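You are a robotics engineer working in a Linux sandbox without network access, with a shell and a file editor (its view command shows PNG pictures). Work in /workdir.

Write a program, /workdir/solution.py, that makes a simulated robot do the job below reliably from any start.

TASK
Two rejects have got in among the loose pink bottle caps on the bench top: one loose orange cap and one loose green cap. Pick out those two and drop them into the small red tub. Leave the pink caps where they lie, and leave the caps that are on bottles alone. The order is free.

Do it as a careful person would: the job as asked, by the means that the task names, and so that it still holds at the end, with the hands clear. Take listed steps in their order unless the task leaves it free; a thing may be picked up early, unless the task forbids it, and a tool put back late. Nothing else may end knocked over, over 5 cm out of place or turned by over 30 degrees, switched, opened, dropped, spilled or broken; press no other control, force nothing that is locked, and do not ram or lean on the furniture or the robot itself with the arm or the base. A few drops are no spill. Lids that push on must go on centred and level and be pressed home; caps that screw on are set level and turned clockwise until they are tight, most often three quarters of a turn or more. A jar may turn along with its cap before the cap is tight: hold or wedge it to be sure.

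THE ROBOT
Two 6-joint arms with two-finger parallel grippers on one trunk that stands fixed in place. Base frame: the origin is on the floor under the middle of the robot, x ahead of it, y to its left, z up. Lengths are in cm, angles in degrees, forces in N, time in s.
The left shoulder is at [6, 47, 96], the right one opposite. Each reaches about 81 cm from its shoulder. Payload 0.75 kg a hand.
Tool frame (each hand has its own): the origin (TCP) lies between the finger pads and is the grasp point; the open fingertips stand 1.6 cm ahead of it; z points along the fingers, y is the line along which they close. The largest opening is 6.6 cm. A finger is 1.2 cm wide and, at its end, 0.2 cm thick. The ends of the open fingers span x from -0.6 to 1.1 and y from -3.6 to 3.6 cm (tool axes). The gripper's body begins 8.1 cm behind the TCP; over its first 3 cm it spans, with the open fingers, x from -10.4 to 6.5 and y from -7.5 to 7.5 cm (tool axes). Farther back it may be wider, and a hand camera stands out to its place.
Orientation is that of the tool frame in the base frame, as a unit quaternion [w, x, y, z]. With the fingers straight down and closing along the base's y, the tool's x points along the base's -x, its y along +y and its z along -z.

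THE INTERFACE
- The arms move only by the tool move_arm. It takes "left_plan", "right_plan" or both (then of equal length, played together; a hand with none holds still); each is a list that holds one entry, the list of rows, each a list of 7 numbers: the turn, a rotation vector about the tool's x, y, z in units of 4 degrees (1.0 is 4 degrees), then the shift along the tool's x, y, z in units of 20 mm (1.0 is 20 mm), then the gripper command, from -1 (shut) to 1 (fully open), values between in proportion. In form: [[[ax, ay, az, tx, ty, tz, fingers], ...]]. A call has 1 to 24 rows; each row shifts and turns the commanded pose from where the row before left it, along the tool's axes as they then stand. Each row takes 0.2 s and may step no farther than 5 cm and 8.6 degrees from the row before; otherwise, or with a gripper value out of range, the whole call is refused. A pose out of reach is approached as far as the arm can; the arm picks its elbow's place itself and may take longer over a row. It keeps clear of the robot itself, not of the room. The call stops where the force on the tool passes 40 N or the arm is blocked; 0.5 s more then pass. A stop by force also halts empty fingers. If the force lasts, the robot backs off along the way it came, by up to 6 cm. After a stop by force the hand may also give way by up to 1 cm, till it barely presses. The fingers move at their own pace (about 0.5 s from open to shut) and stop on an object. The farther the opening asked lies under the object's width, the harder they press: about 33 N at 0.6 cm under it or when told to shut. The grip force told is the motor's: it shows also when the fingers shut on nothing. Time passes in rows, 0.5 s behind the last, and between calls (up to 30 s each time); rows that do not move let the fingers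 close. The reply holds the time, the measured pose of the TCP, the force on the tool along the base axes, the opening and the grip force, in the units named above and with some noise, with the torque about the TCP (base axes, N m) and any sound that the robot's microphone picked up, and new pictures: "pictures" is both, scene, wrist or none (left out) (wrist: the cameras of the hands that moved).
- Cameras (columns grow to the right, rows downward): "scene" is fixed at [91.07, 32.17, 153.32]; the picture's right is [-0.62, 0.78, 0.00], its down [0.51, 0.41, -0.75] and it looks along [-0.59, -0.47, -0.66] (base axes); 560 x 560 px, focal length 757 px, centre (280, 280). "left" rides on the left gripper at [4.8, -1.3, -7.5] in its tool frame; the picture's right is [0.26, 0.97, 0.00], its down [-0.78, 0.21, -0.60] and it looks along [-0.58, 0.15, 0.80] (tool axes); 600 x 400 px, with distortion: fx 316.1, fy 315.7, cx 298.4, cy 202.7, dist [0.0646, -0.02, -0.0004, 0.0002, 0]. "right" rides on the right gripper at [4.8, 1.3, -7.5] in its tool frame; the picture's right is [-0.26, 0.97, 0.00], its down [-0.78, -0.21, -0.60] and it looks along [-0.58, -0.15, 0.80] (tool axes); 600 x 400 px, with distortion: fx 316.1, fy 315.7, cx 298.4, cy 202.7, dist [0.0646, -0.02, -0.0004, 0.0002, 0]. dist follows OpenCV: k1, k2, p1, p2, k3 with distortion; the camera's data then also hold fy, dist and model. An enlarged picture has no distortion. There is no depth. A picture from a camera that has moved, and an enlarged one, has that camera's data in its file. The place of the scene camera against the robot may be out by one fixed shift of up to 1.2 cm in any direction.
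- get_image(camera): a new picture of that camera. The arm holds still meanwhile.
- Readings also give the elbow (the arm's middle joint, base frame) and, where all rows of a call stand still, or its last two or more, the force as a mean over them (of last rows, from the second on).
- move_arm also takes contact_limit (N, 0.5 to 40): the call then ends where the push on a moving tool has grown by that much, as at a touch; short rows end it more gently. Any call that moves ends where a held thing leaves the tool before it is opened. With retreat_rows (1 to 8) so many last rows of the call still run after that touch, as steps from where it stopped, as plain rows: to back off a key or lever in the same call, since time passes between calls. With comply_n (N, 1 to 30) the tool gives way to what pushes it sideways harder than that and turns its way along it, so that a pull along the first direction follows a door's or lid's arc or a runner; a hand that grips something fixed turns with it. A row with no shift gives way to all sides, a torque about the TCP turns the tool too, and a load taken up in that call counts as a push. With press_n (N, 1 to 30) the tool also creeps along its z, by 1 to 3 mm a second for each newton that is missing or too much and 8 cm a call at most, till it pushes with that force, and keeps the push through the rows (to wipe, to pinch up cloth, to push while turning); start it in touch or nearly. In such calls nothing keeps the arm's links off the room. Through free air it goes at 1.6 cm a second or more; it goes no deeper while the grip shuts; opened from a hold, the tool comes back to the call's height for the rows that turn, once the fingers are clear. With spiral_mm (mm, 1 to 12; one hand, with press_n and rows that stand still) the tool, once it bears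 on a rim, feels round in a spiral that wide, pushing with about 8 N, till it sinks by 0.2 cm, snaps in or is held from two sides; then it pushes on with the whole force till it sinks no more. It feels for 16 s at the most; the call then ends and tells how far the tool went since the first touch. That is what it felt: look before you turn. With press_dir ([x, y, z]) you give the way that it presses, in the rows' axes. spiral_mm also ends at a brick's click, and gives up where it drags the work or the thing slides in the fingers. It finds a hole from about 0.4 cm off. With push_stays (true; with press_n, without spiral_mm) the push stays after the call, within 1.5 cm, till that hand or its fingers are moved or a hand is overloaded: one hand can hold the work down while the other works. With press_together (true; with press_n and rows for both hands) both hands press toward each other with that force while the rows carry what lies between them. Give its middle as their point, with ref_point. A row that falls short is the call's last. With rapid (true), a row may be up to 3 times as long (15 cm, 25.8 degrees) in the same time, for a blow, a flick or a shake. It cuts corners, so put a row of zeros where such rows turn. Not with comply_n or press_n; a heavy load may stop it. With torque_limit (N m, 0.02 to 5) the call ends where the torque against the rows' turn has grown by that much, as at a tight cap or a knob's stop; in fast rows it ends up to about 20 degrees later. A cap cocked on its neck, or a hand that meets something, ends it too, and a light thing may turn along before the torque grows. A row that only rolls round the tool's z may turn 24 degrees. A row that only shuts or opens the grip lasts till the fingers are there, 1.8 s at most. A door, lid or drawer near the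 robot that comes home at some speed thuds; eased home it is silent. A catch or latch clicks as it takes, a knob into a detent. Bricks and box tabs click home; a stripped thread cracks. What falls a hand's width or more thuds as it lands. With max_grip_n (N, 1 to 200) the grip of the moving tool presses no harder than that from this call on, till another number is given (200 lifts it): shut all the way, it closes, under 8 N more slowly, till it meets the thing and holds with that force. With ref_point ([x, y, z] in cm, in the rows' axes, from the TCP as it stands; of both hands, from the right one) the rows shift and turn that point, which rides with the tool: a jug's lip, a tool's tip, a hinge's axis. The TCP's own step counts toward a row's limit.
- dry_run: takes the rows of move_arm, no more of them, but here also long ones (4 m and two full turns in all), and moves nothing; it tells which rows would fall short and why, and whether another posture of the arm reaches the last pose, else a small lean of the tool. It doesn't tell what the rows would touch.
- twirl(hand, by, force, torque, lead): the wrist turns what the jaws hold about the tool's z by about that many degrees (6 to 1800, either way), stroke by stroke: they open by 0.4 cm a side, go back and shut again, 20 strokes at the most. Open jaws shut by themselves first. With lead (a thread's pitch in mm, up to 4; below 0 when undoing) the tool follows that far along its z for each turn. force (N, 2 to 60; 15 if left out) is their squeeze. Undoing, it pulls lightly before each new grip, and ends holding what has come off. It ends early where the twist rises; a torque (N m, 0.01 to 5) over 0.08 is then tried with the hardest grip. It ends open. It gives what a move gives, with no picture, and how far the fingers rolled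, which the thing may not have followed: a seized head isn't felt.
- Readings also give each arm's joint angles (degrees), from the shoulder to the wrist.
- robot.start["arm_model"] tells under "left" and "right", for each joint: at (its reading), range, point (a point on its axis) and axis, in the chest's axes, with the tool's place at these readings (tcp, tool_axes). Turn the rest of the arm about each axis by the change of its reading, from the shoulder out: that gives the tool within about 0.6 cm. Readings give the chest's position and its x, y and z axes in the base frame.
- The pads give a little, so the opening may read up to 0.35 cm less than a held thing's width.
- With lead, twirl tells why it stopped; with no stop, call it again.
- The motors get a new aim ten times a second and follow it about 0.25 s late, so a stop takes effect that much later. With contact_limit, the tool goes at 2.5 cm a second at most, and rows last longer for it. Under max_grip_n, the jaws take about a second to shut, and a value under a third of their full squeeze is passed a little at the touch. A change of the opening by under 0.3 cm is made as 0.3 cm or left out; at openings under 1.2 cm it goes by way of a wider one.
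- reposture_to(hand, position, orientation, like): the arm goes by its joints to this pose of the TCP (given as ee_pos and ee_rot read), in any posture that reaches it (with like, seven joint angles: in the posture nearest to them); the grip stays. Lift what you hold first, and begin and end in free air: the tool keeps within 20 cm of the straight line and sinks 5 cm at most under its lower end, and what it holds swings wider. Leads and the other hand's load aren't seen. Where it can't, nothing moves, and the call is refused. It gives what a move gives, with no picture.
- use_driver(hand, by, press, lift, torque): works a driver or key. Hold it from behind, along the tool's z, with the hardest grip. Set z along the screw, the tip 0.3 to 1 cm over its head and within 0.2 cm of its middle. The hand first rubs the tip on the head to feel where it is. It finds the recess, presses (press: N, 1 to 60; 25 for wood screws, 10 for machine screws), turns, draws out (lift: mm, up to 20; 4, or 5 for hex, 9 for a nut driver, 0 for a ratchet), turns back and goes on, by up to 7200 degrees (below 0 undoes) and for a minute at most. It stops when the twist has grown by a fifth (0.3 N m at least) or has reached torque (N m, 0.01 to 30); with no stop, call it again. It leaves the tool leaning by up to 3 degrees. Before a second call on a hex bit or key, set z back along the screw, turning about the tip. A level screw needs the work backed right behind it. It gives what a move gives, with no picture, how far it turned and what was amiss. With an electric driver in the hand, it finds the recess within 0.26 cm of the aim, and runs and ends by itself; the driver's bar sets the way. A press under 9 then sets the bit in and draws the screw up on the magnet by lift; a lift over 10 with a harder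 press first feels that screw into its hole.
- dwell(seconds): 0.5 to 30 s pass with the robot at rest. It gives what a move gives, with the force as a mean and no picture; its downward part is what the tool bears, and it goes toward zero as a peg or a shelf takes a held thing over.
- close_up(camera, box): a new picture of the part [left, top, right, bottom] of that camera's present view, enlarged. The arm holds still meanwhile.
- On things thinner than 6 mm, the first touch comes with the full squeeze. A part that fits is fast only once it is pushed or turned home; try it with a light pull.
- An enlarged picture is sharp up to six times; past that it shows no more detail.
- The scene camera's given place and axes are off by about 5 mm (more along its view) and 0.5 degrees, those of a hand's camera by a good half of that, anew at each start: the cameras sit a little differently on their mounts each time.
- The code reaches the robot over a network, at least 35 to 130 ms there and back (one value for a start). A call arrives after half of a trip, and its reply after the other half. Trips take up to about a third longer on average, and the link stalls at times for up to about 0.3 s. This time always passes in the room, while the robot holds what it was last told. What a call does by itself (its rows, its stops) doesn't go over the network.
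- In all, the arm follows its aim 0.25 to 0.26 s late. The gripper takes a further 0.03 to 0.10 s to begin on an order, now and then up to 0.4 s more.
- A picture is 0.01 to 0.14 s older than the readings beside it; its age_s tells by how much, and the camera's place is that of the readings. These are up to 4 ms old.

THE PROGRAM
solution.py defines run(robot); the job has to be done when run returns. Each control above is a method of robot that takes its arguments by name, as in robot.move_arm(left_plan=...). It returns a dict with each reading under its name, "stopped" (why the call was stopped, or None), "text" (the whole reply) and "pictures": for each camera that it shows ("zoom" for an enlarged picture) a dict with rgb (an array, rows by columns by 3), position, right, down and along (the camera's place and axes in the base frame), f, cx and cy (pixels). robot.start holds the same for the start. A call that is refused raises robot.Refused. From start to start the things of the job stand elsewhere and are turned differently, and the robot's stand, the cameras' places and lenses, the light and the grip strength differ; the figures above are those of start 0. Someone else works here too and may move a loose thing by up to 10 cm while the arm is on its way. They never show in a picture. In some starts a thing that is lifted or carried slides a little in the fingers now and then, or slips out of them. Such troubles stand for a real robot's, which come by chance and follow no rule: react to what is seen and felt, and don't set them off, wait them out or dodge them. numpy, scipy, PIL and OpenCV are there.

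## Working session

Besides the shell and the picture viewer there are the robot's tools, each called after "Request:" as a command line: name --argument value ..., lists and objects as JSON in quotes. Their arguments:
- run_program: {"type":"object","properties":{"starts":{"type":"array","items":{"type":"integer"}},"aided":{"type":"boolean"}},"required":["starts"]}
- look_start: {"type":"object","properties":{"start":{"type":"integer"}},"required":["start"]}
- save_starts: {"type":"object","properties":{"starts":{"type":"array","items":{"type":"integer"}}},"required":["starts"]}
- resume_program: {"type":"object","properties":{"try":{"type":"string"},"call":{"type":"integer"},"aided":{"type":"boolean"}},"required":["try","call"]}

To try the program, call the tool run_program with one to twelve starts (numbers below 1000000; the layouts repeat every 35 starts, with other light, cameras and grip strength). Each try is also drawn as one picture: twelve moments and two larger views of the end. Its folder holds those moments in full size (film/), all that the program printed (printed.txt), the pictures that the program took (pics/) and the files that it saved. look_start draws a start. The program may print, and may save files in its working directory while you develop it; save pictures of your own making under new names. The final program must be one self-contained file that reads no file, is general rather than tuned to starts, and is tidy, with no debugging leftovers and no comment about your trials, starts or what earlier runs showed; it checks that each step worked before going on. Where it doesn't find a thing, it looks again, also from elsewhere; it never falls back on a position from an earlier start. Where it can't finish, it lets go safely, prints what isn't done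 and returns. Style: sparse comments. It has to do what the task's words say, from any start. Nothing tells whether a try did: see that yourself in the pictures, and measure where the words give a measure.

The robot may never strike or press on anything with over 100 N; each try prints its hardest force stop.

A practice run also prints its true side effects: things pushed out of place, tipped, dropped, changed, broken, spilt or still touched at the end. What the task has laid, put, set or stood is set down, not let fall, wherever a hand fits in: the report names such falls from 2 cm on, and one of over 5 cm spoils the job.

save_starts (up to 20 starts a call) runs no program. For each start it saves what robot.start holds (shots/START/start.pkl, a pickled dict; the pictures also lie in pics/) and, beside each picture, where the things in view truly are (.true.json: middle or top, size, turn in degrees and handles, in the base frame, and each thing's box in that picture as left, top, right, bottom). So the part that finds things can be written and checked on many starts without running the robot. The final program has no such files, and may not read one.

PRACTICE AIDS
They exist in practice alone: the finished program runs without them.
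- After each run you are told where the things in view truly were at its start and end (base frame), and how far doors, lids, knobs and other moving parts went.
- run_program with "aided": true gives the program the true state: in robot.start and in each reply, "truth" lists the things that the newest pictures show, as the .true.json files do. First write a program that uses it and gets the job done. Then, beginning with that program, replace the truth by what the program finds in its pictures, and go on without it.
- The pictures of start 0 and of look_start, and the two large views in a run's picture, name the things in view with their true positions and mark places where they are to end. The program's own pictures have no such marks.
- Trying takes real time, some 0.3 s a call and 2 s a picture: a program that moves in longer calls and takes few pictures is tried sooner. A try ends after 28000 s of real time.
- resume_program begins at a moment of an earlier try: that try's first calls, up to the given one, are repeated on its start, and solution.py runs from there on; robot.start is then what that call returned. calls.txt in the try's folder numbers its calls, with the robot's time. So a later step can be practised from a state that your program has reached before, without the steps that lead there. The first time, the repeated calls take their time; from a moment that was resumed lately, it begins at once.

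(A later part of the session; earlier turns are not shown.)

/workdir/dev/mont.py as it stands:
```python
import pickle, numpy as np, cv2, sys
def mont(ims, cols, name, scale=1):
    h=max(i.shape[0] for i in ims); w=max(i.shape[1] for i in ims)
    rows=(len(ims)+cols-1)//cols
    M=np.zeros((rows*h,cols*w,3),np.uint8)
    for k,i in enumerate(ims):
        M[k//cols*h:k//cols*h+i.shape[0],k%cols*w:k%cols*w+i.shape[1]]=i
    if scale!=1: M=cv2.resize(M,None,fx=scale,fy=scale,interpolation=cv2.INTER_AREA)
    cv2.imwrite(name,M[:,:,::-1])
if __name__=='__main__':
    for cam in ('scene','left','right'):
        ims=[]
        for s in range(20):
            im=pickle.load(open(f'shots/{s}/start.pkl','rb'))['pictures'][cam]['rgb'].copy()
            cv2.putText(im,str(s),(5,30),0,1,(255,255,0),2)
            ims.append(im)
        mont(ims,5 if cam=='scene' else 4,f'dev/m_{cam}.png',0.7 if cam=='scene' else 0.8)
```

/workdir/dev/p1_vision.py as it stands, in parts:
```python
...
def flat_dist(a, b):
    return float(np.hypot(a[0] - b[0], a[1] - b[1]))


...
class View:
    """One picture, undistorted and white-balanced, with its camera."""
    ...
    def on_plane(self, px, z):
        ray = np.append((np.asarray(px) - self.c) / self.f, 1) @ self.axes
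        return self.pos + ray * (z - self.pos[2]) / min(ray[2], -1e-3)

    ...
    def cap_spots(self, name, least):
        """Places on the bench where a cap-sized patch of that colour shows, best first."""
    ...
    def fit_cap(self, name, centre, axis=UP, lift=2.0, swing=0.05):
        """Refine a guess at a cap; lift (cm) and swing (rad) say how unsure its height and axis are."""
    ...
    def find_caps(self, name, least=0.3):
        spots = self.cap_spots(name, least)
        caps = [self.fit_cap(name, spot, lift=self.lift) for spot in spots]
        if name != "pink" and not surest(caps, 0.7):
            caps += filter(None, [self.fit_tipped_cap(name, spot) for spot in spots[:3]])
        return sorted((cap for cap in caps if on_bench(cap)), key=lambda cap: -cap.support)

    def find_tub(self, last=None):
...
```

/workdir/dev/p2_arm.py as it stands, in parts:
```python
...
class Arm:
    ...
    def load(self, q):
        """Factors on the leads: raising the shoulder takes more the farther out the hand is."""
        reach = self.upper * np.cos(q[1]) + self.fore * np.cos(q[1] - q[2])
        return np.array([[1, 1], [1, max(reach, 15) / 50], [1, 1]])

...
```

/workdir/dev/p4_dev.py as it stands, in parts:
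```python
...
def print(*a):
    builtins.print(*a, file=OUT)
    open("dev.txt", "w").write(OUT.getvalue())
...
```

```bash
cd /workdir && dev/lg 006_start3 | grep -v "^ move" | head -120
```

```text
ATTEMPT orange
 scene tub ([46.91, 1.34, 87.99]), yaw=1.03, 0.65)
 inside orange 0.0
 caps [(([52.36, 13.86, 88.8 ]), 0.97), (([ 85.11, -22.32, 88.8 ]), 0.51), (([ 80.44, -14.24, 88.8 ]), 0.49)]
 release plan turn 10 tilt 35 fall 3.4 d 52.6 clear 0.9 margin 2.0 dist 61.3
 option left Grasp(cost=1.16, yaw=-65.54, tilt=40, clearance=1.49) 3.58
 release plan turn 10 tilt 40 fall 4.2 d 52.2 clear 0.9 margin 3.0 dist 63.3
 option right None 4.31
 mount [ 0.1 -0.17 -0.28] 0.89
 overview left [52.36 13.86 88.8 ] None
 caps [(([53.02, 13.33, 88.63]), 1.0), (([ 91.74, -27.32, 87.93]), 0.78), (([ 84.97, -19.13, 85.43]), 0.67)]
 grasp Grasp(cost=0.92, yaw=-55.58, tilt=35, clearance=1.46) turn -20.0
 mount [ 0.03 -0.21 -0.24] 0.84
 servo 0 ([52.93, 12.86, 88.3 ]) ([-0.01, -0.04, 1. ]), 0.98) [ 0.54 -0.31 10.3 ]
 mount [ 0.07 -0.19 -0.25] 0.89
 servo 1 ([69.09, -6.11, 90.18]) ([0. , 0.02, 1. ]), 0.62) [-21.1 3.14 17.89]
ATTEMPT orange
 scene tub ([46.93, 1.36, 87.99]), yaw=1.04, 0.65)
 inside orange 0.0
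 caps [(([44.34, 14.92, 88.8 ]), 1.0), (([ 85.03, -22.21, 88.8 ]), 0.53), (([ 80.49, -14.34, 88.8 ]), 0.46)]
 release plan turn 10 tilt 35 fall 3.4 d 52.6 clear 0.9 margin 2.0 dist 61.3
 option left Grasp(cost=0.0, yaw=-39.90, tilt=25, clearance=3.16) 3.60
 release plan turn 10 tilt 40 fall 4.2 d 52.3 clear 0.9 margin 3.0 dist 63.4
 option right Grasp(cost=135.20, yaw=58.24, tilt=50, clearance=-2.82) 4.30
 mount [ 0.12 -0.18 -0.24] 0.88
 overview left [44.34 14.92 88.8 ] ([48.96, -0.28, 86.1 ]), yaw=-0.55, 0.79)
 inside orange 0.0
 caps [(([44.61, 14.85, 89.04]), 1.0), (([ 92.95, -27.59, 88.06]), 0.69), (([ 81.78, -16.64, 87.44]), 0.65)]
 grasp Grasp(cost=0.0, yaw=-39.76, tilt=25, clearance=3.10) turn 0.0
 mount [ 0.09 -0.19 -0.33] 0.91
 servo 0 ([44.91, 14.46, 88.72]) ([ 0.02, -0.02, 1. ]), 1.0) [ 0.32 -0.11 10.33]
 mount [ 0.07 -0.18 -0.28] 0.82
 servo 1 ([45.02, 14.29, 88.63]) ([-0. , -0.02, 1. ]), 0.98) [0.56 0.16 5.95]
 mount [ 0.06 -0.21 -0.3 ] 0.85
 servo 2 ([45.02, 14.22, 88.61]) ([-0. , -0.01, 1. ]), 0.94) [ 0.69 -0.01 3.6 ]
 mount [ 0.05 -0.19 -0.25] 0.87
 servo 3 ([45.07, 14.13, 88.5 ]) ([-0.04, 0. , 1. ]), 0.84) [ 0.41 -0.11 1.29]
 miss [-0.06 0.19 -0.05]
 width 3.98
 held [ 0.55 -0. 1.24] 1.0 3.98
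 scene tub ([47.23, 0.96, 88. ]), yaw=1.10, 0.40)
 HELD left at [45.18 14.03 99.36] shift [ 0.73 -0.79 -0.3 ] c2-pred [-1.77 0.05 -0. ] sup 0.38 true-arm [ 0.02 -0.13 0.24] relerr [ 0.18 0.04 -0.06]
 release plan turn 10 tilt 35 fall 3.4 d 54.2 clear 0.9 margin 2.0 dist 62.9
 scene tub ([47.07, 1.17, 87.99]), yaw=1.11, 0.48)
 HELD left at [48.32 -0.71 99.04] shift [ 0.73 -0.79 -0.3 ] c2-pred [-0.51 1.52 0. ] sup 0.17 true-arm [-0.02 -0.19 0.26] relerr [-0.02 0.2 -0.05]
 release plan turn 10 tilt 35 fall 3.4 d 53.9 clear 0.9 margin 2.0 dist 62.6
 scene tub ([46.91, 0.96, 88. ]), yaw=1.04, 0.64)
 HELD left at [48.73 -0.57 92.23] shift [ 0.73 -0.79 -0.3 ] c2-pred [0. 0. 0.] sup 0.00 true-arm [ 0.07 -0.03 0.27] relerr [-0.1 0.14 -0.03]
ATTEMPT orange
 scene tub ([46.87, 1.3 , 87.99]), yaw=1.04, 0.66)
 inside orange 10.6
ATTEMPT green
 scene tub ([46.88, 1.33, 87.99]), yaw=1.04, 0.60)
 inside green 0.0
 caps [(([ 46.9 , -11.89, 88.8 ]), 0.58), (([38.37, -4.2 , 88.8 ]), 0.43), (([39.5 , -8.99, 88.8 ]), 0.36)]
 release plan turn 10 tilt 35 fall 3.4 d 52.6 clear 0.9 margin 2.0 dist 61.3
 option left Grasp(cost=118.01, yaw=-35.20, tilt=50, clearance=-2.50) 3.59
 release plan turn 10 tilt 40 fall 4.2 d 52.2 clear 0.9 margin 3.0 dist 63.3
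 option right Grasp(cost=0.0, yaw=40.66, tilt=25, clearance=1.90) 4.30
 mount [0.14 0.28 0.07] 0.89
 overview right [ 46.9 -11.89 88.8 ] ([48.05, -1.14, 87.37]), yaw=1.04, 0.75)
 inside green 0.0
 caps [(([ 48.55, -14.89, 86.87]), 0.67), (([35.82, -9.25, 91.24]), 0.29), (([63.05, 33. , 90.31]), 0.26)]
 grasp Grasp(cost=0.0, yaw=37.05, tilt=25, clearance=1.89) turn 0.0
 mount [0.13 0.3 0.02] 0.88
 servo 0 ([ 47.74, -14.29, 88.08]) ([0.01, 0.03, 1. ]), 1.0) [0.34 1.11 8.61]
 mount [0.08 0.28 0.03] 0.88
 servo 1 ([ 47.79, -14.31, 88.26]) ([0.01, 0.02, 1. ]), 1.0) [ 0.71 -0.08 5.61]
 mount [0.11 0.31 0.06] 0.93
 servo 2 ([ 47.76, -14.25, 88.3 ]) ([0.01, 0.03, 1. ]), 1.0) [ 0.25 -0.02 3.39]
 mount [0.13 0.31 0.04] 0.85
 servo 3 ([ 47.71, -14.23, 88.4 ]) ([0.02, 0.03, 1. ]), 1.0) [0.56 0.09 1.08]
 miss [ 0.11 -0.04 -0.17]
 width 4.0
 held [ 0.77 -0.05 1.12] 0.91 4.0
 scene tub ([46.89, 1.33, 87.99]), yaw=1.04, 0.59)
 HELD right at [ 47.79 -14.39 99.55] shift [ 0.81 -2.34 -0.4 ] c2-pred [-0.33 -0.16 -0. ] sup 0.44 true-arm [-0.09 0.29 0.45] relerr [-0.19 -0.72 0.04]
 release plan turn 0 tilt 40 fall 4.2 d 52.5 clear 0.9 margin 2.1 dist 62.1
 scene tub ([46.93, 1.38, 87.99]), yaw=1.04, 0.55)
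 HELD right at [48.63 -0.02 99.43] shift [ 0.81 -2.34 -0.4 ] c2-pred [-0.32 -0.83 -0. ] sup 0.50 true-arm [-0.13 0.22 0.57] relerr [-0.19 -0.74 0.17]
 release plan turn 0 tilt 40 fall 4.2 d 52.5 clear 0.9 margin 2.1 dist 62.2
 scene tub ([46.85, 1.02, 88. ]), yaw=1.04, 0.64)
 HELD right at [48.8 -0. 93.06] shift [ 0.81 -2.34 -0.4 ] c2-pred [ 1.18 -1.39 -0. ] sup 0.73 true-arm [-0.1 0.1 0.64] relerr [-0.24 -1.22 0.24]
ATTEMPT green
 scene tub ([46.89, 1.37, 87.99]), yaw=1.05, 0.57)
 inside green 0.1
 caps [(([38.42, -4.21, 88.8 ]), 0.46), (([38.65, 3.65, 88.8 ]), 0.38), (([ 38.96, -33.3 , 88.8 ]), 0.29)]
 mount [ 0.1 -0.17 -0.27] 0.91
 overview left [46.89 1.37 87.99] ([47.63, 0.57, 88.02]), yaw=1.03, 0.93)
 inside green 2.3
done {'orange', 'green'}
```

```bash
cd /workdir && dev/lg 006_start16 | grep -v "^ move" | head -120
```

```text
ATTEMPT orange
 scene tub ([57.64, 1.79, 88. ]), yaw=1.07, 1.0)
 inside orange 0.0
 caps [(([57.25, 14.27, 88.8 ]), 1.0), (([62.85, -6.75, 88.8 ]), 0.25), (([65.9 , -1.03, 88.8 ]), 0.22)]
 release plan turn 0 tilt 50 fall 4.4 d 54.0 clear 0.9 margin 2.9 dist 68.6
 option left Grasp(cost=0.15, yaw=-52.57, tilt=30, clearance=1.87) 4.44
 release plan turn 0 tilt 60 fall 5.2 d 53.9 clear 1.0 margin 2.9 dist 71.1
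 option right None 5.16
 mount [ 0.13 -0.11 -0.28] 0.95
 overview left [57.25 14.27 88.8 ] ([58.71, 1.4 , 85.45]), yaw=2.63, 0.67)
 inside orange 0.0
 caps [(([56.3 , 14.88, 88.64]), 1.0), (([ 93.48, -17.25, 85.54]), 0.71), (([ 91.4 , -18.61, 86.67]), 0.71)]
 grasp Grasp(cost=0.15, yaw=-52.56, tilt=30, clearance=1.85) turn -20.0
 mount [ 0.1 -0.11 -0.31] 0.88
 servo 0 ([56.5 , 14.47, 88.42]) ([ 0.04, -0.03, 1. ]), 1.0) [ 0.37 -0.18 10.28]
 mount [ 0.08 -0.1 -0.27] 0.88
 servo 1 ([56.72, 14.28, 88.33]) ([ 0.02, -0.04, 1. ]), 0.97) [ 0.66 -0.01 5.98]
 mount [ 0.1 -0.08 -0.26] 0.88
 servo 2 ([56.85, 14.16, 88.24]) ([ 0.01, -0.01, 1. ]), 0.91) [0.62 0.09 3.76]
 mount [ 0.13 -0.14 -0.31] 0.87
 servo 3 ([56.26, 14.4 , 88.48]) ([-0.07, -0.03, 1. ]), 0.74) [ 0.86 -0.15 0.75]
 mount [ 0.1 -0.1 -0.31] 0.88
 servo 4 ([56.23, 14.38, 88.43]) ([-0.07, -0.05, 1. ]), 0.75) [ 0.65 -0.06 1.34]
 miss [0.06 0.01 0.09]
 width 4.02
 held [0.13 0.01 1.93] 0.98 4.02
 scene tub ([57.65, 1.79, 88. ]), yaw=1.07, 1.0)
 HELD left at [56.76 13.72 98.7 ] shift [-1.02 0.11 -0.37] c2-pred [-0.92 0.37 0. ] sup 0.96 true-arm [-0.06 -0.12 0.6 ] relerr [-0.93 0.48 0.23]
 release plan turn 10 tilt 45 fall 3.8 d 54.6 clear 0.9 margin 2.4 dist 67.8
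 scene tub ([57.61, 1.81, 88. ]), yaw=1.07, 0.89)
 HELD left at [56.81 1.7 98.95] shift [-1.02 0.11 -0.37] c2-pred [-1.29 0.35 0. ] sup 0.45 true-arm [-0.21 -0.3 0.75] relerr [-1.12 0.32 0.38]
 release plan turn 10 tilt 45 fall 3.8 d 54.6 clear 0.9 margin 2.4 dist 67.8
 scene tub ([57.62, 1.8 , 88. ]), yaw=1.07, 0.91)
 HELD left at [57.02 1.51 92.58] shift [-1.02 0.11 -0.37] c2-pred [0. 0. 0.] sup 0.00 true-arm [-0.32 -0.21 0.52] relerr [-1.22 0.4 0.15]
ATTEMPT orange
 scene tub ([57.64, 1.78, 88. ]), yaw=1.07, 1.0)
 inside orange 13.9
ATTEMPT green
 scene tub ([57.64, 1.78, 88. ]), yaw=1.07, 1.0)
 inside green 0.0
 caps [(([ 55.66, -22.58, 88.8 ]), 1.0), (([35.03, -2.96, 88.8 ]), 0.35), (([45.14, 0.64, 88.8 ]), 0.33)]
 release plan turn 0 tilt 50 fall 4.4 d 54.0 clear 0.9 margin 2.9 dist 68.6
 option left None 4.44
 release plan turn 0 tilt 60 fall 5.2 d 53.9 clear 1.0 margin 2.9 dist 71.0
 option right Grasp(cost=0.0, yaw=26.17, tilt=25, clearance=4.40) 5.16
 mount [ 0.41 -0.12 -0.05] 0.89
 overview right [ 55.66 -22.58 88.8 ] None
 caps [(([ 56.45, -22.7 , 88.53]), 1.0), (([ 49.61, -41.64, 87.88]), 0.42), (([87.62, 35.17, 89.75]), 0.39)]
 grasp Grasp(cost=0.0, yaw=25.70, tilt=25, clearance=1.98) turn 0.0
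 mount [ 0.41 -0.12 -0.05] 0.90
 servo 0 ([ 55.68, -22.78, 89. ]) ([-0.02, -0.01, 1. ]), 1.0) [0.95 0.18 8.91]
 mount [ 0.42 -0.12 -0.07] 0.95
 servo 1 ([ 57.2 , -28.68, 88.89]) ([-0.02, -0.02, 1. ]), 1.0) [ 1.69 -5.77 5.34]
ATTEMPT green
 scene tub ([57.64, 1.78, 88. ]), yaw=1.07, 1.0)
 inside green 0.0
 caps [(([ 57.34, -28.29, 88.8 ]), 1.0), (([35.02, -2.97, 88.8 ]), 0.33), (([45.13, 0.68, 88.8 ]), 0.31)]
 release plan turn 0 tilt 50 fall 4.4 d 54.0 clear 0.9 margin 2.9 dist 68.6
 option left None 4.44
 release plan turn 0 tilt 60 fall 5.2 d 53.9 clear 1.0 margin 2.9 dist 71.0
 option right Grasp(cost=0.0, yaw=20.00, tilt=25, clearance=4.50) 5.16
 mount [ 0.43 -0.09 -0.05] 0.85
 overview right [ 57.34 -28.29 88.8 ] None
 caps [(([ 58.31, -28.59, 88.41]), 1.0), (([ 51.12, -45.3 , 85.02]), 0.47), (([ 49.77, -54.41, 87.25]), 0.4)]
 grasp Grasp(cost=0.0, yaw=19.37, tilt=25, clearance=2.40) turn 0.0
 mount [ 0.39 -0.12 -0.02] 0.94
 servo 0 ([ 57.54, -28.63, 88.95]) ([-0.02, -0.01, 1. ]), 1.0) [0.99 0.29 9.04]
 mount [ 0.38 -0.09 -0.04] 0.94
 servo 1 ([ 57.38, -28.64, 88.96]) ([-0.01, -0.01, 1. ]), 1.0) [ 0.98 -0.03 5.64]
 mount [ 0.36 -0.05 -0.06] 0.90
 servo 2 ([ 57.3 , -28.66, 88.98]) ([-0.01, -0.01, 1. ]), 1.0) [ 0.65 -0.33 3.38]
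 mount [ 0.41 -0.13 -0.04] 0.92
 servo 3 ([ 57.23, -28.73, 88.91]) ([-0.01, -0.02, 1. ]), 1.0) [ 0.56 -0.06 1.29]
 miss [-0.04 0.05 0.01]
 width 4.02
 held [ 0.59 -0.08 1.25] 1.0 4.02
 scene tub ([57.64, 1.79, 88. ]), yaw=1.07, 1.0)
 HELD right at [ 57.42 -28.88 99.37] shift [-0.11 -0.44 0.11] c2-pred [-0.03 0. -0. ] sup 0.44 true-arm [ 0.08 -0.12 -0.17] relerr [ 0.12 -0.07 -0.06]
 release plan turn 10 tilt 55 fall 4.8 d 54.6 clear 0.9 margin 2.8 dist 70.7
 scene tub ([57.61, 1.79, 88. ]), yaw=1.07, 0.95)
 HELD right at [57.17 0.99 98.84] shift [-0.11 -0.44 0.11] c2-pred [ 0.02 0.85 -0. ] sup 0.51 true-arm [ 0.13 0.01 -0.44] relerr [ 0.13 0.06 -0.33]
 release plan turn 10 tilt 55 fall 4.8 d 54.6 clear 0.9 margin 2.8 dist 70.6
 scene tub ([57.61, 1.79, 88. ]), yaw=1.08, 0.96)
 HELD right at [57.14 1.03 94.5 ] shift [-0.11 -0.44 0.11] c2-pred [ 0.01 -0.27 -0. ] sup 0.43 true-arm [ 0.06 0.07 -0.4 ] relerr [ 0.06 0.12 -0.29]
ATTEMPT green
 scene tub ([57.64, 1.8 , 88. ]), yaw=1.07, 1.0)
 inside green 13.2
done {'orange', 'green'}
```

```bash
cd /workdir && for s in 0 2 3 6 7 16; do echo == $s; dev/lg 006_start$s 250 | grep HELD | sed -E 's/shift.*true-arm/true-arm/'; done
```

```text
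== 0
 HELD right at [48.93 8.08 98.61] true-arm [ 0.07 -0.58 0.99] relerr [-0.75 -0.2 -0.08]
 HELD right at [63.69 -3.47 98.76] true-arm [ 0.21 -1.03 0.94] relerr [-0.61 -0.66 -0.13]
 HELD right at [63.91 -3.48 94.08] true-arm [ 0.29 -1.12 0.82] relerr [-0.52 -0.75 -0.25]
 HELD right at [50.78 -8.86 99.75] true-arm [-0.18 -0.04 0.65] relerr [-0.2 -0.23 0.04]
 HELD right at [63.74 -4.81 98.25] true-arm [ 0.26 -1.09 0.85] relerr [ 0.24 -1.28 0.24]
 HELD right at [63.87 -4.6 94.42] true-arm [ 0.33 -1.3 0.58] relerr [ 0.31 -1.49 -0.03]
== 2
 HELD left at [64.19 13.12 98.39] true-arm [ 0.01 -0.42 0.31] relerr [-0.12 -0.18 -0.09]
 HELD left at [ 58.82 -8.63 100.66] true-arm [-0.72 -0.87 -0.76] relerr [-0.8 -0.61 -1.16]
 HELD left at [58.79 -8.77 96.37] true-arm [-0.79 -1.03 -0.67] relerr [-0.88 -0.81 -1.07]
 HELD right at [ 69.44 -23.06 99.29] true-arm [-0.74 0.06 0.51] relerr [-0.97 -0.59 0.12]
 HELD right at [ 60.73 -10.15 99.15] true-arm [-0.73 0.15 0.65] relerr [-0.93 -0.48 0.25]
 HELD right at [ 60.63 -10.17 92.63] true-arm [-0.73 0.27 0.57] relerr [-0.85 -0.32 0.17]
== 3
 HELD left at [45.18 14.03 99.36] true-arm [ 0.02 -0.13 0.24] relerr [ 0.18 0.04 -0.06]
 HELD left at [48.32 -0.71 99.04] true-arm [-0.02 -0.19 0.26] relerr [-0.02 0.2 -0.05]
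 HELD left at [48.73 -0.57 92.23] true-arm [ 0.07 -0.03 0.27] relerr [-0.1 0.14 -0.03]
 HELD right at [ 47.79 -14.39 99.55] true-arm [-0.09 0.29 0.45] relerr [-0.19 -0.72 0.04]
 HELD right at [48.63 -0.02 99.43] true-arm [-0.13 0.22 0.57] relerr [-0.19 -0.74 0.17]
 HELD right at [48.8 -0. 93.06] true-arm [-0.1 0.1 0.64] relerr [-0.24 -1.22 0.24]
== 6
 HELD left at [54.23 2.89 98.98] true-arm [-0.03 -0.99 -0.08] relerr [-0.11 0.39 -0.11]
 HELD left at [ 57.2 -9.21 100.82] true-arm [-1.8 -2.39 0.18] relerr [-1.81 -1.07 0.16]
 HELD left at [57.14 -9.17 95.91] true-arm [-1.94 -2.53 0.09] relerr [-1.92 -1.23 0.06]
 HELD right at [ 44.99 -22.12 99.48] shift [-1.73 -0.02 -0.5 ] c2-pred [-1.24 -0.2 0. ] sup 0.15
 HELD right at [ 58.77 -11.12 99.16] shift [-1.73 -0.02 -0.5 ] c2-pred [-0.12 -0.29 -0. ] sup 0.81
 HELD right at [ 58.78 -10.95 92.47] shift [-1.73 -0.02 -0.5 ] c2-pred [-0.02 -0.52 -0. ] sup 0.73
== 7
 HELD left at [44.05 16.06 99.24] true-arm [ 0.15 -0.16 -0.24] relerr [ 0.03 -0.24 -0.02]
 HELD left at [54.39 1.75 99.05] true-arm [ 0.21 -0.25 -0.15] relerr [ 0.12 -0.3 0.06]
 HELD left at [54.28 1.99 93.3 ] true-arm [ 0.22 -0.29 -0.2 ] relerr [ 0.13 -0.35 0.01]
 HELD right at [ 52.18 -12.86 99.82] true-arm [ 0.02 0.16 -0.32] relerr [-0.14 -0.25 0.03]
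 HELD right at [55.01 1.22 99.27] true-arm [-0.41 0.68 -0.47] relerr [-0.54 0.31 -0.13]
 HELD right at [55. 1.62 94.98] true-arm [-0.5 0.68 -0.48] relerr [-0.64 0.28 -0.14]
== 16
 HELD left at [56.76 13.72 98.7 ] true-arm [-0.06 -0.12 0.6 ] relerr [-0.93 0.48 0.23]
 HELD left at [56.81 1.7 98.95] true-arm [-0.21 -0.3 0.75] relerr [-1.12 0.32 0.38]
 HELD left at [57.02 1.51 92.58] true-arm [-0.32 -0.21 0.52] relerr [-1.22 0.4 0.15]
 HELD right at [ 57.42 -28.88 99.37] true-arm [ 0.08 -0.12 -0.17] relerr [ 0.12 -0.07 -0.06]
 HELD right at [57.17 0.99 98.84] true-arm [ 0.13 0.01 -0.44] relerr [ 0.13 0.06 -0.33]
 HELD right at [57.14 1.03 94.5 ] true-arm [ 0.06 0.07 -0.4 ] relerr [ 0.06 0.12 -0.29]
```

View /workdir/runs/006_start7/pics/035_right.png

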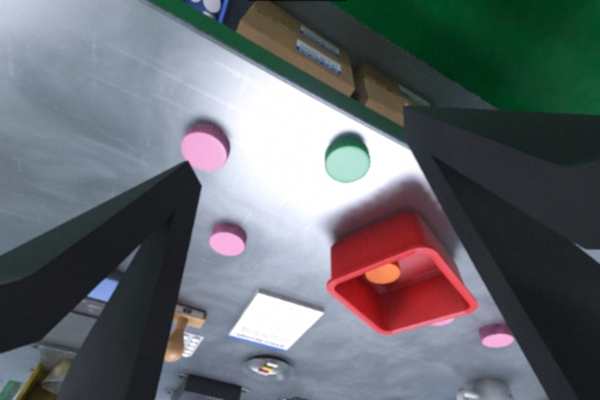

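```bash
cd /workdir && cat dev/t_scene.py; cat runs/006_start7/pics/035_right.json | head -c 900; cat > dev/ld.py <<'E'
import json, numpy as np, sys
from PIL import Image
sys.path.insert(0,'/workdir'); sys.path.insert(0,'/workdir/dev')
def pic(path):
    d=json.load(open(path[:-4]+'.json'))
    d=dict(d.get('camera',d)) if isinstance(d.get('camera',None),dict) else d
    d['rgb']=np.array(Image.open(path).convert('RGB'))
    return d
E
cat > /tmp/t.py <<'E'
import sys; sys.path.insert(0,'/workdir/dev')
from ld import *
from p1_vision import *
np.set_printoptions(precision=2,suppress=True)
v=View(pic('/workdir/runs/006_start7/pics/035_right.png'),lift=2.0)
print(v.on_plane([347,157],88.8), v.hue[157,347], v.sat[157,347], v.value[157,347])
sp=v.cap_spots('green',0.3); print(sp)
for s in sp: print(v.fit_cap('green',s,lift=2.0))
E
python3 /tmp/t.py
```

```text
import sys,pickle,json,time
sys.path.insert(0,'dev')
from p1_vision import *
np.set_printoptions(precision=1,suppress=True)
for s in range(20):
    st=pickle.load(open(f'shots/{s}/start.pkl','rb'))
    T=json.load(open(f'shots/{s}/pics/000_scene.true.json'))['things']
    t0=time.time()
    v=View(st['pictures']['scene'])
    tub=v.find_tub(); t1=time.time()
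    o=f"{s} tub {tub.centre[:2]-T[1]['centre'][:2]} {(np.degrees(tub.yaw)-T[1]['yaw']+45)%180-45:.0f} {tub.support:.2f}"
    for n,i in (('orange',0),('green',2)):
        cs=v.find_caps(n)
        o+=f" | {n} {cs[0].centre[:2]-T[i]['centre'][:2]} "+' '.join(f'{c.support:.2f}' for c in cs[:4])
    o+=' | pink '+' '.join(f'{c.support:.2f}' for c in v.find_caps('pink'))
    print(o,f'{t1-t0:.1f} {time.time()-t1:.1f}')
{"position": [32.1, -21.81, 114.12], "right": [-0.4438, 0.896, 0.0167], "down": [0.6743, 0.3216, 0.6647], "along": [0.5902, 0.3062, -0.7469], "f": 316.1, "cx": 298.4, "cy": 202.7, "fy": 315.7, "dist": [0.0646, -0.02, -0.0004, 0.0002, 0], "model": "radial", "age_s": 0.134}[44.88 -9.84 88.8 ] 116.239716 0.12521313 232.23338
[[ 77.3 -38.8  88.8]
 [ 35.    9.5  88.8]
 [ 72.8 -36.1  88.8]
 [ 33.5 -12.1  88.8]
 [ 36.5  -5.2  88.8]
 [ 39.8 -25.6  88.8]
 [ 59.   37.1  88.8]]
Cap(centre=array([ 77.31, -38.77,  88.74]), axis=array([-0.01,  0.06,  1.  ]), support=0.288135593220339)
Cap(centre=array([35.29, 10.57, 86.76]), axis=array([ 0.01, -0.04,  1.  ]), support=0.22535211267605634)
Cap(centre=array([ 77.38, -37.79,  86.37]), axis=array([-0.07, -0.07,  0.99]), support=0.3055555555555556)
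Cap(centre=array([ 32.92, -12.52,  89.88]), axis=array([-0.06,  0.02,  1.  ]), support=0.2127659574468085)
Cap(centre=array([35.92, -6.65, 90.03]), axis=array([-0.01, -0.02,  1.  ]), support=0.20833333333333334)
Cap(centre=array([ 37.63, -26.48,  90.05]), axis=array([0.  , 0.01, 1.  ]), support=np.float64(0.18158497534067267))
Cap(centre=array([60.  , 38.59, 88.39]), axis=array([-0.01,  0.05,  1.  ]), support=np.float64(0.2385496183206107))
```

```bash
cd /workdir && ls runs/006_start7 runs/006_start7/pics | head -30; cat dev/col.py; head -c 1200 runs/006_start7/calls.txt
```

```text
runs/006_start7:
calls.txt
dev.txt
film
film.png
log.pkl
pics
printed.txt
solution.py

runs/006_start7/pics:
000_left.json
000_left.png
000_right.json
000_right.png
000_scene.json
000_scene.png
004_scene.json
004_scene.png
006_left.json
006_left.png
010_left.json
010_left.png
012_left.json
012_left.png
014_left.json
014_left.png
017_left.json
017_left.png
020_left.json
import pickle, json, numpy as np, cv2,sys
sys.path.insert(0,'dev')
from mont import mont
ims=[]
for s in range(20):
    st=pickle.load(open(f'shots/{s}/start.pkl','rb'))
    T=json.load(open(f'shots/{s}/pics/000_scene.true.json'))['things']
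    im=st['pictures']['scene']['rgb']; hsv=cv2.cvtColor(cv2.GaussianBlur(im,(0,0),1),cv2.COLOR_RGB2HSV)
    o=[]
    for i in (0,2,3,1):
        b=T[i]['box']; u=(b[0]+b[2])//2; v=(b[1]+b[3])//2-2
        o.append(str(hsv[v,u])+str(im[v,u]))
        if i in(0,2):
            r=int((b[2]-b[0])*1.3); P=cv2.copyMakeBorder(im,100,100,100,100,0)
            ims.append(cv2.resize(P[v+100-r:v+100+r,u+100-r:u+100+r],(180,180),interpolation=cv2.INTER_CUBIC))
    print(s,*o)
mont(ims,10,'dev/a.png')
1 3.1 s move_arm
2 5.9 s move_arm
3 6.0 s get_image
4 9.8 s move_arm
5 9.9 s get_image
6 14.2 s move_arm
7 15.2 s move_arm
8 15.2 s get_image
9 17.3 s move_arm
10 17.4 s get_image
11 19.0 s move_arm
12 19.1 s get_image
13 20.8 s move_arm
14 20.8 s get_image
15 23.1 s move_arm
16 25.4 s move_arm
17 25.5 s get_image
18 25.6 s get_image
19 29.5 s move_arm
20 29.6 s get_image
21 32.2 s move_arm
22 33.7 s move_arm
23 33.8 s get_image
24 36.0 s move_arm
25 37.5 s move_arm
26 38.9 s move_arm
27 42.5 s move_arm
28 42.5 s get_image
29 43.0 s get_image
30 47.4 s move_arm
31 47.5 s get_image
32 51.0 s move_arm
33 53.2 s move_arm
34 53.2 s get_image
35 55.8 s move_arm
36 55.8 s get_image
37 57.9 s move_arm
38 58.0 s get_image
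39 60.6 s move_arm
40 60.7 s get_image
41 64.9 s move_arm
42 66.4 s move_arm
43 66.5 s get_image
44 68.4 s move_arm
45 69.5 s move_arm
46 73.3 s move_arm
47 73.4 s get_image
48 77.8 s move_arm
49 77.9 s get_image
50 81.2 s move_arm
51 82.8 s move_arm
52 82.8 s get_image
53 84.5 s move_arm
54 84.6 s get_image
55 86.2 s move_arm
56 86.3 s get_image
57 88.0 s move_arm
58 88.0 s get_image
59 90.1 s move_arm
60 92.5 s move_arm
61 92.5 s get_image
62 92.7 s get_image
63 96.1 s 
```

Request:
save_starts --starts '[35,36,37,38,39,40,41,42,43,44,45,46,47,48,49,50,51,52,53,54]'

```text
shots/35: start.pkl, pics/000_scene.true.json, pics/000_right.true.json, pics/000_left.true.json
shots/36: start.pkl, pics/000_scene.true.json, pics/000_right.true.json, pics/000_left.true.json
shots/37: start.pkl, pics/000_scene.true.json, pics/000_right.true.json, pics/000_left.true.json
shots/38: start.pkl, pics/000_scene.true.json, pics/000_right.true.json, pics/000_left.true.json
shots/39: start.pkl, pics/000_scene.true.json, pics/000_right.true.json, pics/000_left.true.json
shots/40: start.pkl, pics/000_scene.true.json, pics/000_right.true.json, pics/000_left.true.json
shots/41: start.pkl, pics/000_scene.true.json, pics/000_right.true.json, pics/000_left.true.json
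shots/42: start.pkl, pics/000_scene.true.json, pics/000_right.true.json, pics/000_left.true.json
shots/43: start.pkl, pics/000_scene.true.json, pics/000_right.true.json, pics/000_left.true.json
shots/44: start.pkl, pics/000_scene.true.json, pics/000_right.true.json, pics/000_left.true.json
shots/45: start.pkl, pics/000_scene.true.json, pics/000_right.true.json, pics/000_left.true.json
shots/46: start.pkl, pics/000_scene.true.json, pics/000_right.true.json, pics/000_left.true.json
shots/47: start.pkl, pics/000_scene.true.json, pics/000_right.true.json, pics/000_left.true.json
shots/48: start.pkl, pics/000_scene.true.json, pics/000_right.true.json, pics/000_left.true.json
shots/49: start.pkl, pics/000_scene.true.json, pics/000_right.true.json, pics/000_left.true.json
shots/50: start.pkl, pics/000_scene.true.json, pics/000_right.true.json, pics/000_left.true.json
shots/51: start.pkl, pics/000_scene.true.json, pics/000_right.true.json, pics/000_left.true.json
shots/52: start.pkl, pics/000_scene.true.json, pics/000_right.true.json, pics/000_left.true.json
shots/53: start.pkl, pics/000_scene.true.json, pics/000_right.true.json, pics/000_left.true.json
shots/54: start.pkl, pics/000_scene.true.json, pics/000_right.true.json, pics/000_left.true.json
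```

Request:
save_starts --starts '[70,71,72,73,74,75,76,77,78,79,80,81,82,83,84,85,86,87,88,89]'

```text
shots/70: start.pkl, pics/000_scene.true.json, pics/000_right.true.json, pics/000_left.true.json
shots/71: start.pkl, pics/000_scene.true.json, pics/000_right.true.json, pics/000_left.true.json
shots/72: start.pkl, pics/000_scene.true.json, pics/000_right.true.json, pics/000_left.true.json
shots/73: start.pkl, pics/000_scene.true.json, pics/000_right.true.json, pics/000_left.true.json
shots/74: start.pkl, pics/000_scene.true.json, pics/000_right.true.json, pics/000_left.true.json
shots/75: start.pkl, pics/000_scene.true.json, pics/000_right.true.json, pics/000_left.true.json
shots/76: start.pkl, pics/000_scene.true.json, pics/000_right.true.json, pics/000_left.true.json
shots/77: start.pkl, pics/000_scene.true.json, pics/000_right.true.json, pics/000_left.true.json
shots/78: start.pkl, pics/000_scene.true.json, pics/000_right.true.json, pics/000_left.true.json
shots/79: start.pkl, pics/000_scene.true.json, pics/000_right.true.json, pics/000_left.true.json
shots/80: start.pkl, pics/000_scene.true.json, pics/000_right.true.json, pics/000_left.true.json
shots/81: start.pkl, pics/000_scene.true.json, pics/000_right.true.json, pics/000_left.true.json
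shots/82: start.pkl, pics/000_scene.true.json, pics/000_right.true.json, pics/000_left.true.json
shots/83: start.pkl, pics/000_scene.true.json, pics/000_right.true.json, pics/000_left.true.json
shots/84: start.pkl, pics/000_scene.true.json, pics/000_right.true.json, pics/000_left.true.json
shots/85: start.pkl, pics/000_scene.true.json, pics/000_right.true.json, pics/000_left.true.json
shots/86: start.pkl, pics/000_scene.true.json, pics/000_right.true.json, pics/000_left.true.json
shots/87: start.pkl, pics/000_scene.true.json, pics/000_right.true.json, pics/000_left.true.json
shots/88: start.pkl, pics/000_scene.true.json, pics/000_right.true.json, pics/000_left.true.json
shots/89: start.pkl, pics/000_scene.true.json, pics/000_right.true.json, pics/000_left.true.json
```

```bash
cd /workdir && cat shots/36/pics/000_right.true.json | head -c 1200; echo; cat > dev/t_all.py <<'E'
import sys,pickle,json,time,os
sys.path.insert(0,'/workdir/dev')
from p1_vision import *
from multiprocessing import Pool
np.set_printoptions(precision=1,suppress=True)
def one(s):
    st=pickle.load(open(f'shots/{s}/start.pkl','rb'))
    T=json.load(open(f'shots/{s}/pics/000_scene.true.json'))['things']
    out=[]
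    for cam in ('scene','left','right'):
        v=View(st['pictures'][cam],lift=0.02 if cam=='scene' else 2.0)
        Tc=json.load(open(f'shots/{s}/pics/000_{cam}.true.json'))['things']
        o=f"{s} {cam}"
        if cam=='scene':
            tub=v.find_tub()
            o+=f" tub {tub.centre[:2]-T[1]['centre'][:2]} {(np.degrees(tub.yaw)-T[1]['yaw']+45)%180-45:.0f} {tub.support:.2f}" if tub else ' NO TUB'
        any_=cam=='scene'
        for n,i in (('orange',0),('green',2)):
            t=[t for t in Tc if np.allclose(t['centre'],T[i]['centre'],atol=0.2)]
            if not t: continue
            any_=True
            b=t[0]['box']; u=(b[0]+b[2])//2; w=(b[1]+b[3])//2
            cs=v.find_caps(n)
            cs=[c for c in cs if c.centre[0]<80]
            o+=f" | {n} h{v.hue[w,u]:.0f} s{v.sat[w,u]:.2f} v{v.value[w,u]:.0f} "
            o+=(f"{cs[0].centre[:2]-T[i]['centre'][:2]} "+' '.join(f'{c.support:.2f}' for c in cs[:2])) if cs else 'NONE'
            if not cs or flat_dist(cs[0].centre,T[i]['centre'])>5 or cs[0].support<0.6: o+=' <<<<'
        if any_: out.append(o)
    return '\n'.join(out)
if __name__=='__main__':
    S=sorted(int(x) for x in os.listdir('shots')) if len(sys.argv)<2 else map(int,sys.argv[1:])
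    with Pool(os.cpu_count()) as p:
        for o in p.imap(one,S): print(o)
E
nproc; OMP_NUM_THREADS=1 python3 dev/t_all.py > /tmp/all.txt; grep scene /tmp/all.txt | cut -c1-170; grep -v scene /tmp/all.txt | grep '<<<'
```

```text
{"time_s": 0.0, "things": [{"name": "spare cap", "centre": [57.1, 10.0, 88.8], "size": [4.1, 4.1, 1.6], "yaw": -103.0, "tilt": 0, "foot_top_z": [88.0, 89.6]}, {"name": "cup", "centre": [58.3, -6.3, 91.0], "size": [12.2, 11.0, 6.0], "yaw": -12.0, "tilt": 0, "foot_top_z": [88.0, 94.0], "box": [352, 223, 455, 318]}, {"name": "spare cap", "centre": [51.6, -20.4, 88.8], "size": [4.1, 4.1, 1.6], "yaw": -147.0, "tilt": 0, "foot_top_z": [88.0, 89.6], "box": [271, 232, 301, 260]}, {"name": "spare cap", "centre": [56.0, -28.0, 88.8], "size": [4.1, 4.1, 1.6], "yaw": -90.0, "tilt": 0, "foot_top_z": [88.0, 89.6], "box": [234, 264, 262, 289]}]}
2multiprocessing.pool.RemoteTraceback: 
"""
Traceback (most recent call last):
  File "/workdir/dev/t_all.py", line 22, in one
    b=t[0]['box']; u=(b[0]+b[2])//2; w=(b[1]+b[3])//2
      ~~~~^^^^^^^
KeyError: 'box'
"""

The above exception was the direct cause of the following exception:

Traceback (most recent call last):
  File "/workdir/dev/t_all.py", line 33, in <module>
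    for o in p.imap(one,S): print(o)
             ~~~~~~^^^^^^^
KeyError: 'box'
```

```bash
cd /workdir && sed -i "s/if not t: continue/if not t or 'box' not in t[0]: continue/" dev/t_all.py; OMP_NUM_THREADS=1 python3 dev/t_all.py > /tmp/all.txt; grep scene /tmp/all.txt | cut -c1-170; grep -v scene /tmp/all.txt | grep '<<<'; grep -c . /tmp/all.txt
```

```text
0 scene tub [-1.2 -0.7] -1 1.00 | orange h31 s0.62 v232 [-0.9 -0.6] 1.00 | green h144 s0.48 v211 [-1.1 -0.5] 0.97 0.41
1 scene tub [-1.2 -1.5] 0 1.00 | orange h35 s0.47 v231 [-0.9 -1.3] 1.00 0.40 | green h147 s0.63 v210 [-1.1 -1.5] 1.00 0.39
2 scene tub [-0.5  0.2] 0 0.95 | orange h22 s0.64 v243 [-0.3  0.5] 1.00 0.25 | green h139 s0.45 v173 [-0.1  0.6] 1.00 0.46
3 scene tub [-0.9  1.3] -1 0.74 | orange h20 s0.47 v240 [-1.   1.1] 0.96 0.27 | green h134 s0.18 v210 [-0.7  2. ] 0.57 0.41 <<<<
4 scene tub [1. 0.] -0 0.82 | orange h33 s0.61 v237 [1. 0.] 1.00 0.32 | green h145 s0.64 v204 [ 1.  -0.2] 1.00 0.42
5 scene tub [0.7 1.4] -0 0.76 | orange h31 s0.32 v237 [1.2 1.2] 0.96 | green h146 s0.63 v215 [1.3 1.9] 1.00 0.43
6 scene tub [ 1.7 -0.2] -0 1.00 | orange h32 s0.55 v233 [ 2.  -0.2] 1.00 0.47 | green h145 s0.63 v198 [1.8 0. ] 0.76 0.35
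7 scene tub [0.1 0.2] 0 0.95 | orange h31 s0.64 v234 [0.2 0.4] 1.00 | green h140 s0.32 v220 [0.2 0.3] 0.98 0.33
8 scene tub [ 0.2 -0.9] 1 0.80 | orange h40 s0.30 v234 [ 0.5 -1. ] 0.74 0.36 | green h146 s0.62 v234 [ 0.7 -0.4] 0.88 0.33
9 scene tub [0.6 0.6] 0 1.00 | orange h29 s0.68 v240 [0.8 0.4] 1.00 | green h141 s0.53 v195 [0.6 0.6] 1.00 0.38
10 scene tub [ 1.2 -0.6] 0 0.88 | orange h32 s0.52 v237 [ 1.4 -0.8] 1.00 0.27 | green h139 s0.34 v226 [ 1.1 -0.7] 0.83 0.33
11 scene tub [-0.7  0.6] 0 1.00 | orange h35 s0.41 v243 [-0.4  0.7] 1.00 0.50 | green h146 s0.67 v206 [-0.7  0.7] 0.82 0.39
12 scene tub [0.7 0.2] 0 0.94 | orange h33 s0.23 v229 [1. 0.] 0.97 | green h143 s0.56 v193 [1.1 0.3] 1.00 0.40
13 scene tub [-0.7 -0.1] -0 1.00 | orange h25 s0.26 v244 [-0.5 -0.2] 1.00 0.48 | green h142 s0.57 v193 [-0.7 -0.1] 1.00 0.49
14 scene tub [-0.2 -0.8] -1 0.97 | orange h29 s0.69 v245 [-0.1 -0.6] 1.00 0.36 | green h146 s0.63 v201 [-0.1 -0.6] 1.00 0.43
15 scene tub [-0.2 -1. ] -0 1.00 | orange h31 s0.68 v246 [ 0.  -1.2] 1.00 0.40 | green h142 s0.54 v212 [ 0. -1.] 0.85 0.42
16 scene tub [0.1 0.5] -0 1.00 | orange h35 s0.60 v235 [0.2 0.3] 1.00 0.34 | green h148 s0.66 v235 [0.  0.5] 1.00 0.35
17 scene tub [ 1.1 -0.2] 1 0.88 | orange h43 s0.56 v232 [ 1.3 -0.1] 1.00 | green h152 s0.54 v232 [ 1.3 -0.1] 1.00 0.35
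18 scene tub [-1.2  1.3] -0 0.49 | orange h40 s0.46 v230 [-1.3  1.3] 1.00 0.16 | green h146 s0.61 v228 [-1.1  1.1] 1.00 0.36
19 scene tub [1.  0.6] -1 0.99 | orange h37 s0.52 v238 [1.2 0.5] 1.00 | green h146 s0.60 v224 [1.  1.1] 1.00 0.35
35 scene tub [-0.7  0.9] -1 1.00 | orange h19 s0.59 v234 [-0.4  1. ] 0.96 0.22 | green h144 s0.64 v155 [-1.5  0.9] 0.42 0.40 <<<<
36 scene tub [-1.1 -1. ] -0 1.00 | orange h36 s0.48 v234 [-0.7 -0.5] 1.00 0.46 | green h142 s0.44 v219 [-1.3 -1.1] 0.83 0.35
37 scene tub [-0.9 -0.2] -2 0.99 | orange h29 s0.37 v234 [-0.5 -0.1] 1.00 0.42 | green h143 s0.57 v182 [-1.  -0.2] 1.00 0.43
38 scene tub [-0.9 -0.7] 0 1.00 | orange h33 s0.63 v232 [-0.9 -0.3] 0.79 | green h137 s0.24 v232 [-0.8 -0.5] 0.89 0.38
39 scene tub [ 0.8 -0.3] 1 0.97 | orange h30 s0.70 v250 [ 0.7 -0.2] 1.00 0.19 | green h143 s0.50 v207 [ 1. -0.] 0.79 0.44
40 scene tub [ 0.3 -1. ] -0 0.52 | orange h34 s0.61 v237 [ 0.3 -0.8] 1.00 0.15 | green h146 s0.62 v215 [ 0.2 -1. ] 1.00 0.36
41 scene tub [0.5 0.4] -0 1.00 | orange h31 s0.64 v235 [0.5 0.3] 1.00 | green h142 s0.43 v208 [0.8 0.7] 0.76 0.38
42 scene tub [0.  0.1] 0 1.00 | orange h34 s0.50 v236 [0.2 0.1] 1.00 | green h146 s0.57 v214 [0.3 0.5] 1.00 0.36
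43 scene tub [-0.4 -0.5] -1 0.82 | orange h28 s0.54 v246 [-0.1 -0.2] 1.00 | green h144 s0.47 v224 [-0.6 -0.5] 0.89 0.33
44 scene tub [ 1.  -0.2] 0 0.88 | orange h46 s0.32 v235 [ 1.6 -0.9] 0.94 0.36 | green h148 s0.45 v235 [ 1.3 -0.1] 0.79 0.35
45 scene tub [ 0.5 -0.8] -1 0.88 | orange h27 s0.66 v232 [ 0.9 -0.5] 1.00 0.18 | green h144 s0.51 v194 [ 0.7 -0.5] 0.59 0.35 <<<<
46 scene tub [-1.7 -0.3] 0 1.00 | orange h26 s0.50 v237 [-1.4 -0.2] 1.00 0.51 | green h144 s0.62 v186 [-1.6 -0.2] 0.79 0.38
47 scene tub [-0.2 -0.1] 0 1.00 | orange h26 s0.70 v235 [-0.1  0.2] 1.00 0.19 | green h141 s0.36 v179 [-0.1  0.3] 0.94 0.33
48 scene tub [1. 1.] -1 0.97 | orange h40 s0.31 v236 [1.3 0.9] 0.99 0.33 | green h137 s0.30 v235 [1.2 1.1] 0.86 0.39
49 scene tub [-1.8  0.1] -1 0.94 | orange h31 s0.32 v247 [-1.7  0.2] 0.97 | green h147 s0.67 v219 [-1.7  0.1] 1.00 0.40
50 scene tub [1.2 1. ] -1 1.00 | orange h31 s0.55 v230 [1.6 0.9] 1.00 0.32 | green h142 s0.43 v205 [1.3 1.1] 0.92 0.36
51 scene tub [-0.1 -0.6] 0 0.95 | orange h32 s0.44 v235 [ 0.2 -0.6] 1.00 | green h145 s0.65 v201 [ 0.1 -0.5] 1.00 0.39
52 scene tub [ 1.  -0.8] 1 1.00 | orange h33 s0.63 v235 [ 0.9 -0.5] 1.00 | green h145 s0.56 v214 [ 1.2 -0.4] 0.89 0.33
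53 scene tub [0.6 1.1] -3 0.67 | orange h34 s0.57 v232 [0.6 1. ] 1.00 0.42 | green h145 s0.63 v200 [0.5 0.9] 1.00 0.31
54 scene tub [-0.3 -1.1] 0 0.89 | orange h28 s0.47 v239 [ 0.2 -1.1] 1.00 | green h141 s0.34 v209 [-0.2 -0.9] 1.00 0.44
70 scene tub [-0.6  1.5] 1 0.88 | orange h28 s0.45 v237 [-0.4  1.4] 1.00 0.39 | green h140 s0.31 v214 [-0.4  1.3] 0.85 0.40
71 scene tub [0.8 0.4] -0 0.99 | orange h32 s0.65 v238 [0.9 0.5] 1.00 | green h143 s0.40 v228 [1.  0.8] 1.00 0.35
72 scene tub [-0.6 -0.1] -1 1.00 | orange h35 s0.45 v241 [-0.7  0.1] 1.00 | green h144 s0.56 v217 [-0.4 -0.1] 1.00 0.35
73 scene tub [ 0.3 -1.2] 1 0.86 | orange h42 s0.40 v242 [ 0.4 -1.5] 1.00 | green h142 s0.32 v242 [ 0.5 -1.1] 1.00 0.40
74 scene tub [-0.3 -0.6] -1 0.76 | orange h27 s0.67 v233 [-0.3 -0.8] 1.00 0.43 | green h142 s0.57 v187 [-0.4 -0.8] 1.00 0.49
75 scene tub [ 0.3 -0.6] -0 0.86 | orange h33 s0.68 v231 [ 0.4 -0.7] 1.00 0.34 | green h136 s0.26 v231 [ 0.6 -0.7] 1.00 0.34
76 scene tub [1.  1.2] -0 1.00 | orange h28 s0.65 v241 [1.3 1.3] 1.00 | green h144 s0.43 v209 [1.2 1.9] 0.72 0.35
77 scene tub [1.3 0. ] -0 0.85 | orange h29 s0.69 v232 [0.9 0.3] 1.00 0.21 | green h146 s0.61 v190 [1.2 0.1] 1.00 0.21
78 scene tub [ 0.9 -0.4] 0 0.99 | orange h30 s0.62 v232 [ 0.9 -0.6] 1.00 | green h143 s0.23 v221 [ 1.1 -0.5] 0.88 0.38
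79 scene tub [-0.6  0.2] 0 1.00 | orange h35 s0.37 v236 [-0.3  0.1] 1.00 | green h147 s0.65 v221 [-0.5  0.2] 0.76 0.32
80 scene tub [ 2.  -0.1] -1 0.78 | orange h48 s0.32 v233 [2.3 0.1] 0.93 | green h157 s0.07 v233 [-2.5 44.4] 0.36 0.33 <<<<
81 scene tub [-0.4  0.7] 1 1.00 | orange h28 s0.38 v239 [-0.2  0.6] 1.00 0.48 | green h147 s0.68 v195 [-0.1  1. ] 0.75 0.43
82 scene tub [-0.1 -0.7] -1 1.00 | orange h29 s0.33 v237 [ 0.5 -0.7] 1.00 0.45 | green h144 s0.66 v199 [ 0.1 -0.5] 1.00 0.54
83 scene tub [1.2 1.2] -1 0.92 | orange h23 s0.37 v238 [1.2 1.1] 1.00 0.33 | green h122 s0.14 v216 [-5.2 54.1] 0.36 0.31 <<<<
84 scene tub [0.5 0.5] -1 0.99 | orange h27 s0.62 v251 [0.8 0.7] 1.00 | green h145 s0.55 v210 [0.5 0.8] 1.00 0.33
85 scene tub [0.5 0.9] 0 1.00 | orange h37 s0.52 v232 [0.6 1. ] 1.00 | green h144 s0.34 v232 [0.6 1.2] 0.70 0.35
86 scene tub [-0.1  0.5] -0 0.97 | orange h28 s0.73 v249 [-0.1  0.7] 0.93 | green h143 s0.60 v193 [-0.2  0.7] 1.00 0.31
87 scene tub [ 0.  -0.5] 1 0.91 | orange h32 s0.59 v243 [ 0.2 -0.9] 1.00 | green h146 s0.59 v226 [ 0.  -0.3] 1.00 0.38
88 scene tub [0.1 0.8] -1 0.97 | orange h37 s0.48 v237 [0.4 0.9] 1.00 0.17 | green h148 s0.68 v229 [0.1 0.9] 1.00 0.36
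89 scene tub [ 0. -1.] 0 1.00 | orange h39 s0.55 v229 [ 0.2 -1. ] 1.00 | green h146 s0.57 v229 [ 0.  -0.9] 1.00 0.33
2 right | orange h28 s0.41 v244 [-26.  -20.1] 0.38 0.31 <<<< | green h146 s0.61 v210 [ 0.4 -0.9] 1.00 0.39
7 right | orange h13 s0.15 v183 [-8.6 -8.8] 0.43 0.43 <<<< | green h144 s0.46 v215 [-0.7  0.8] 1.00 0.54
9 left | orange h25 s0.23 v239 [-9.2 -2.3] 0.44 0.36 <<<<
18 left | orange h33 s0.51 v239 [0.2 0.6] 1.00 0.47 | green h150 s0.23 v48 [-13.7  -3.2] 0.45 0.43 <<<<
19 right | orange h15 s0.59 v172 [-11.  -22.1] 0.36 0.35 <<<< | green h146 s0.59 v234 [ 1.4 -1.1] 1.00 0.53
37 right | orange h29 s0.44 v236 [ 12.3 -21.5] 0.44 0.41 <<<< | green h147 s0.62 v196 [-0.6 -0.9] 1.00 0.49
44 left | orange h60 s0.12 v228 [-15.7 -10.7] 0.44 0.25 <<<<
54 left | orange h60 s0.11 v235 [0.8 1.5] 0.60 0.46 <<<<
70 left | orange h55 s0.17 v235 [-9.3  1.8] 0.86 0.85 <<<<
72 right | orange h36 s0.33 v239 [-16.5 -33.5] 0.56 0.53 <<<< | green h149 s0.57 v239 [ 0.5 -1.3] 1.00 0.49
80 left | orange h23 s0.43 v237 [-0.9 -2.1] 0.89 0.47 | green h142 s0.55 v181 [-9.7 48.1] 0.47 0.39 <<<<
80 right | orange h4 s0.11 v62 [ 26.9 -34.5] 0.53 0.46 <<<< | green h144 s0.07 v246 [-0.3  1.3] 0.94 0.43
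88 right | orange h22 s0.28 v166 [-14.6 -15.3] 0.42 0.39 <<<< | green h147 s0.59 v216 [ 1.4 -0.7] 1.00 0.46
89 right | orange h28 s0.54 v241 [ -7.2 -12.1] 0.44 0.44 <<<< | green h145 s0.62 v211 [ 0.7 -1.4] 1.00 0.43
162
```

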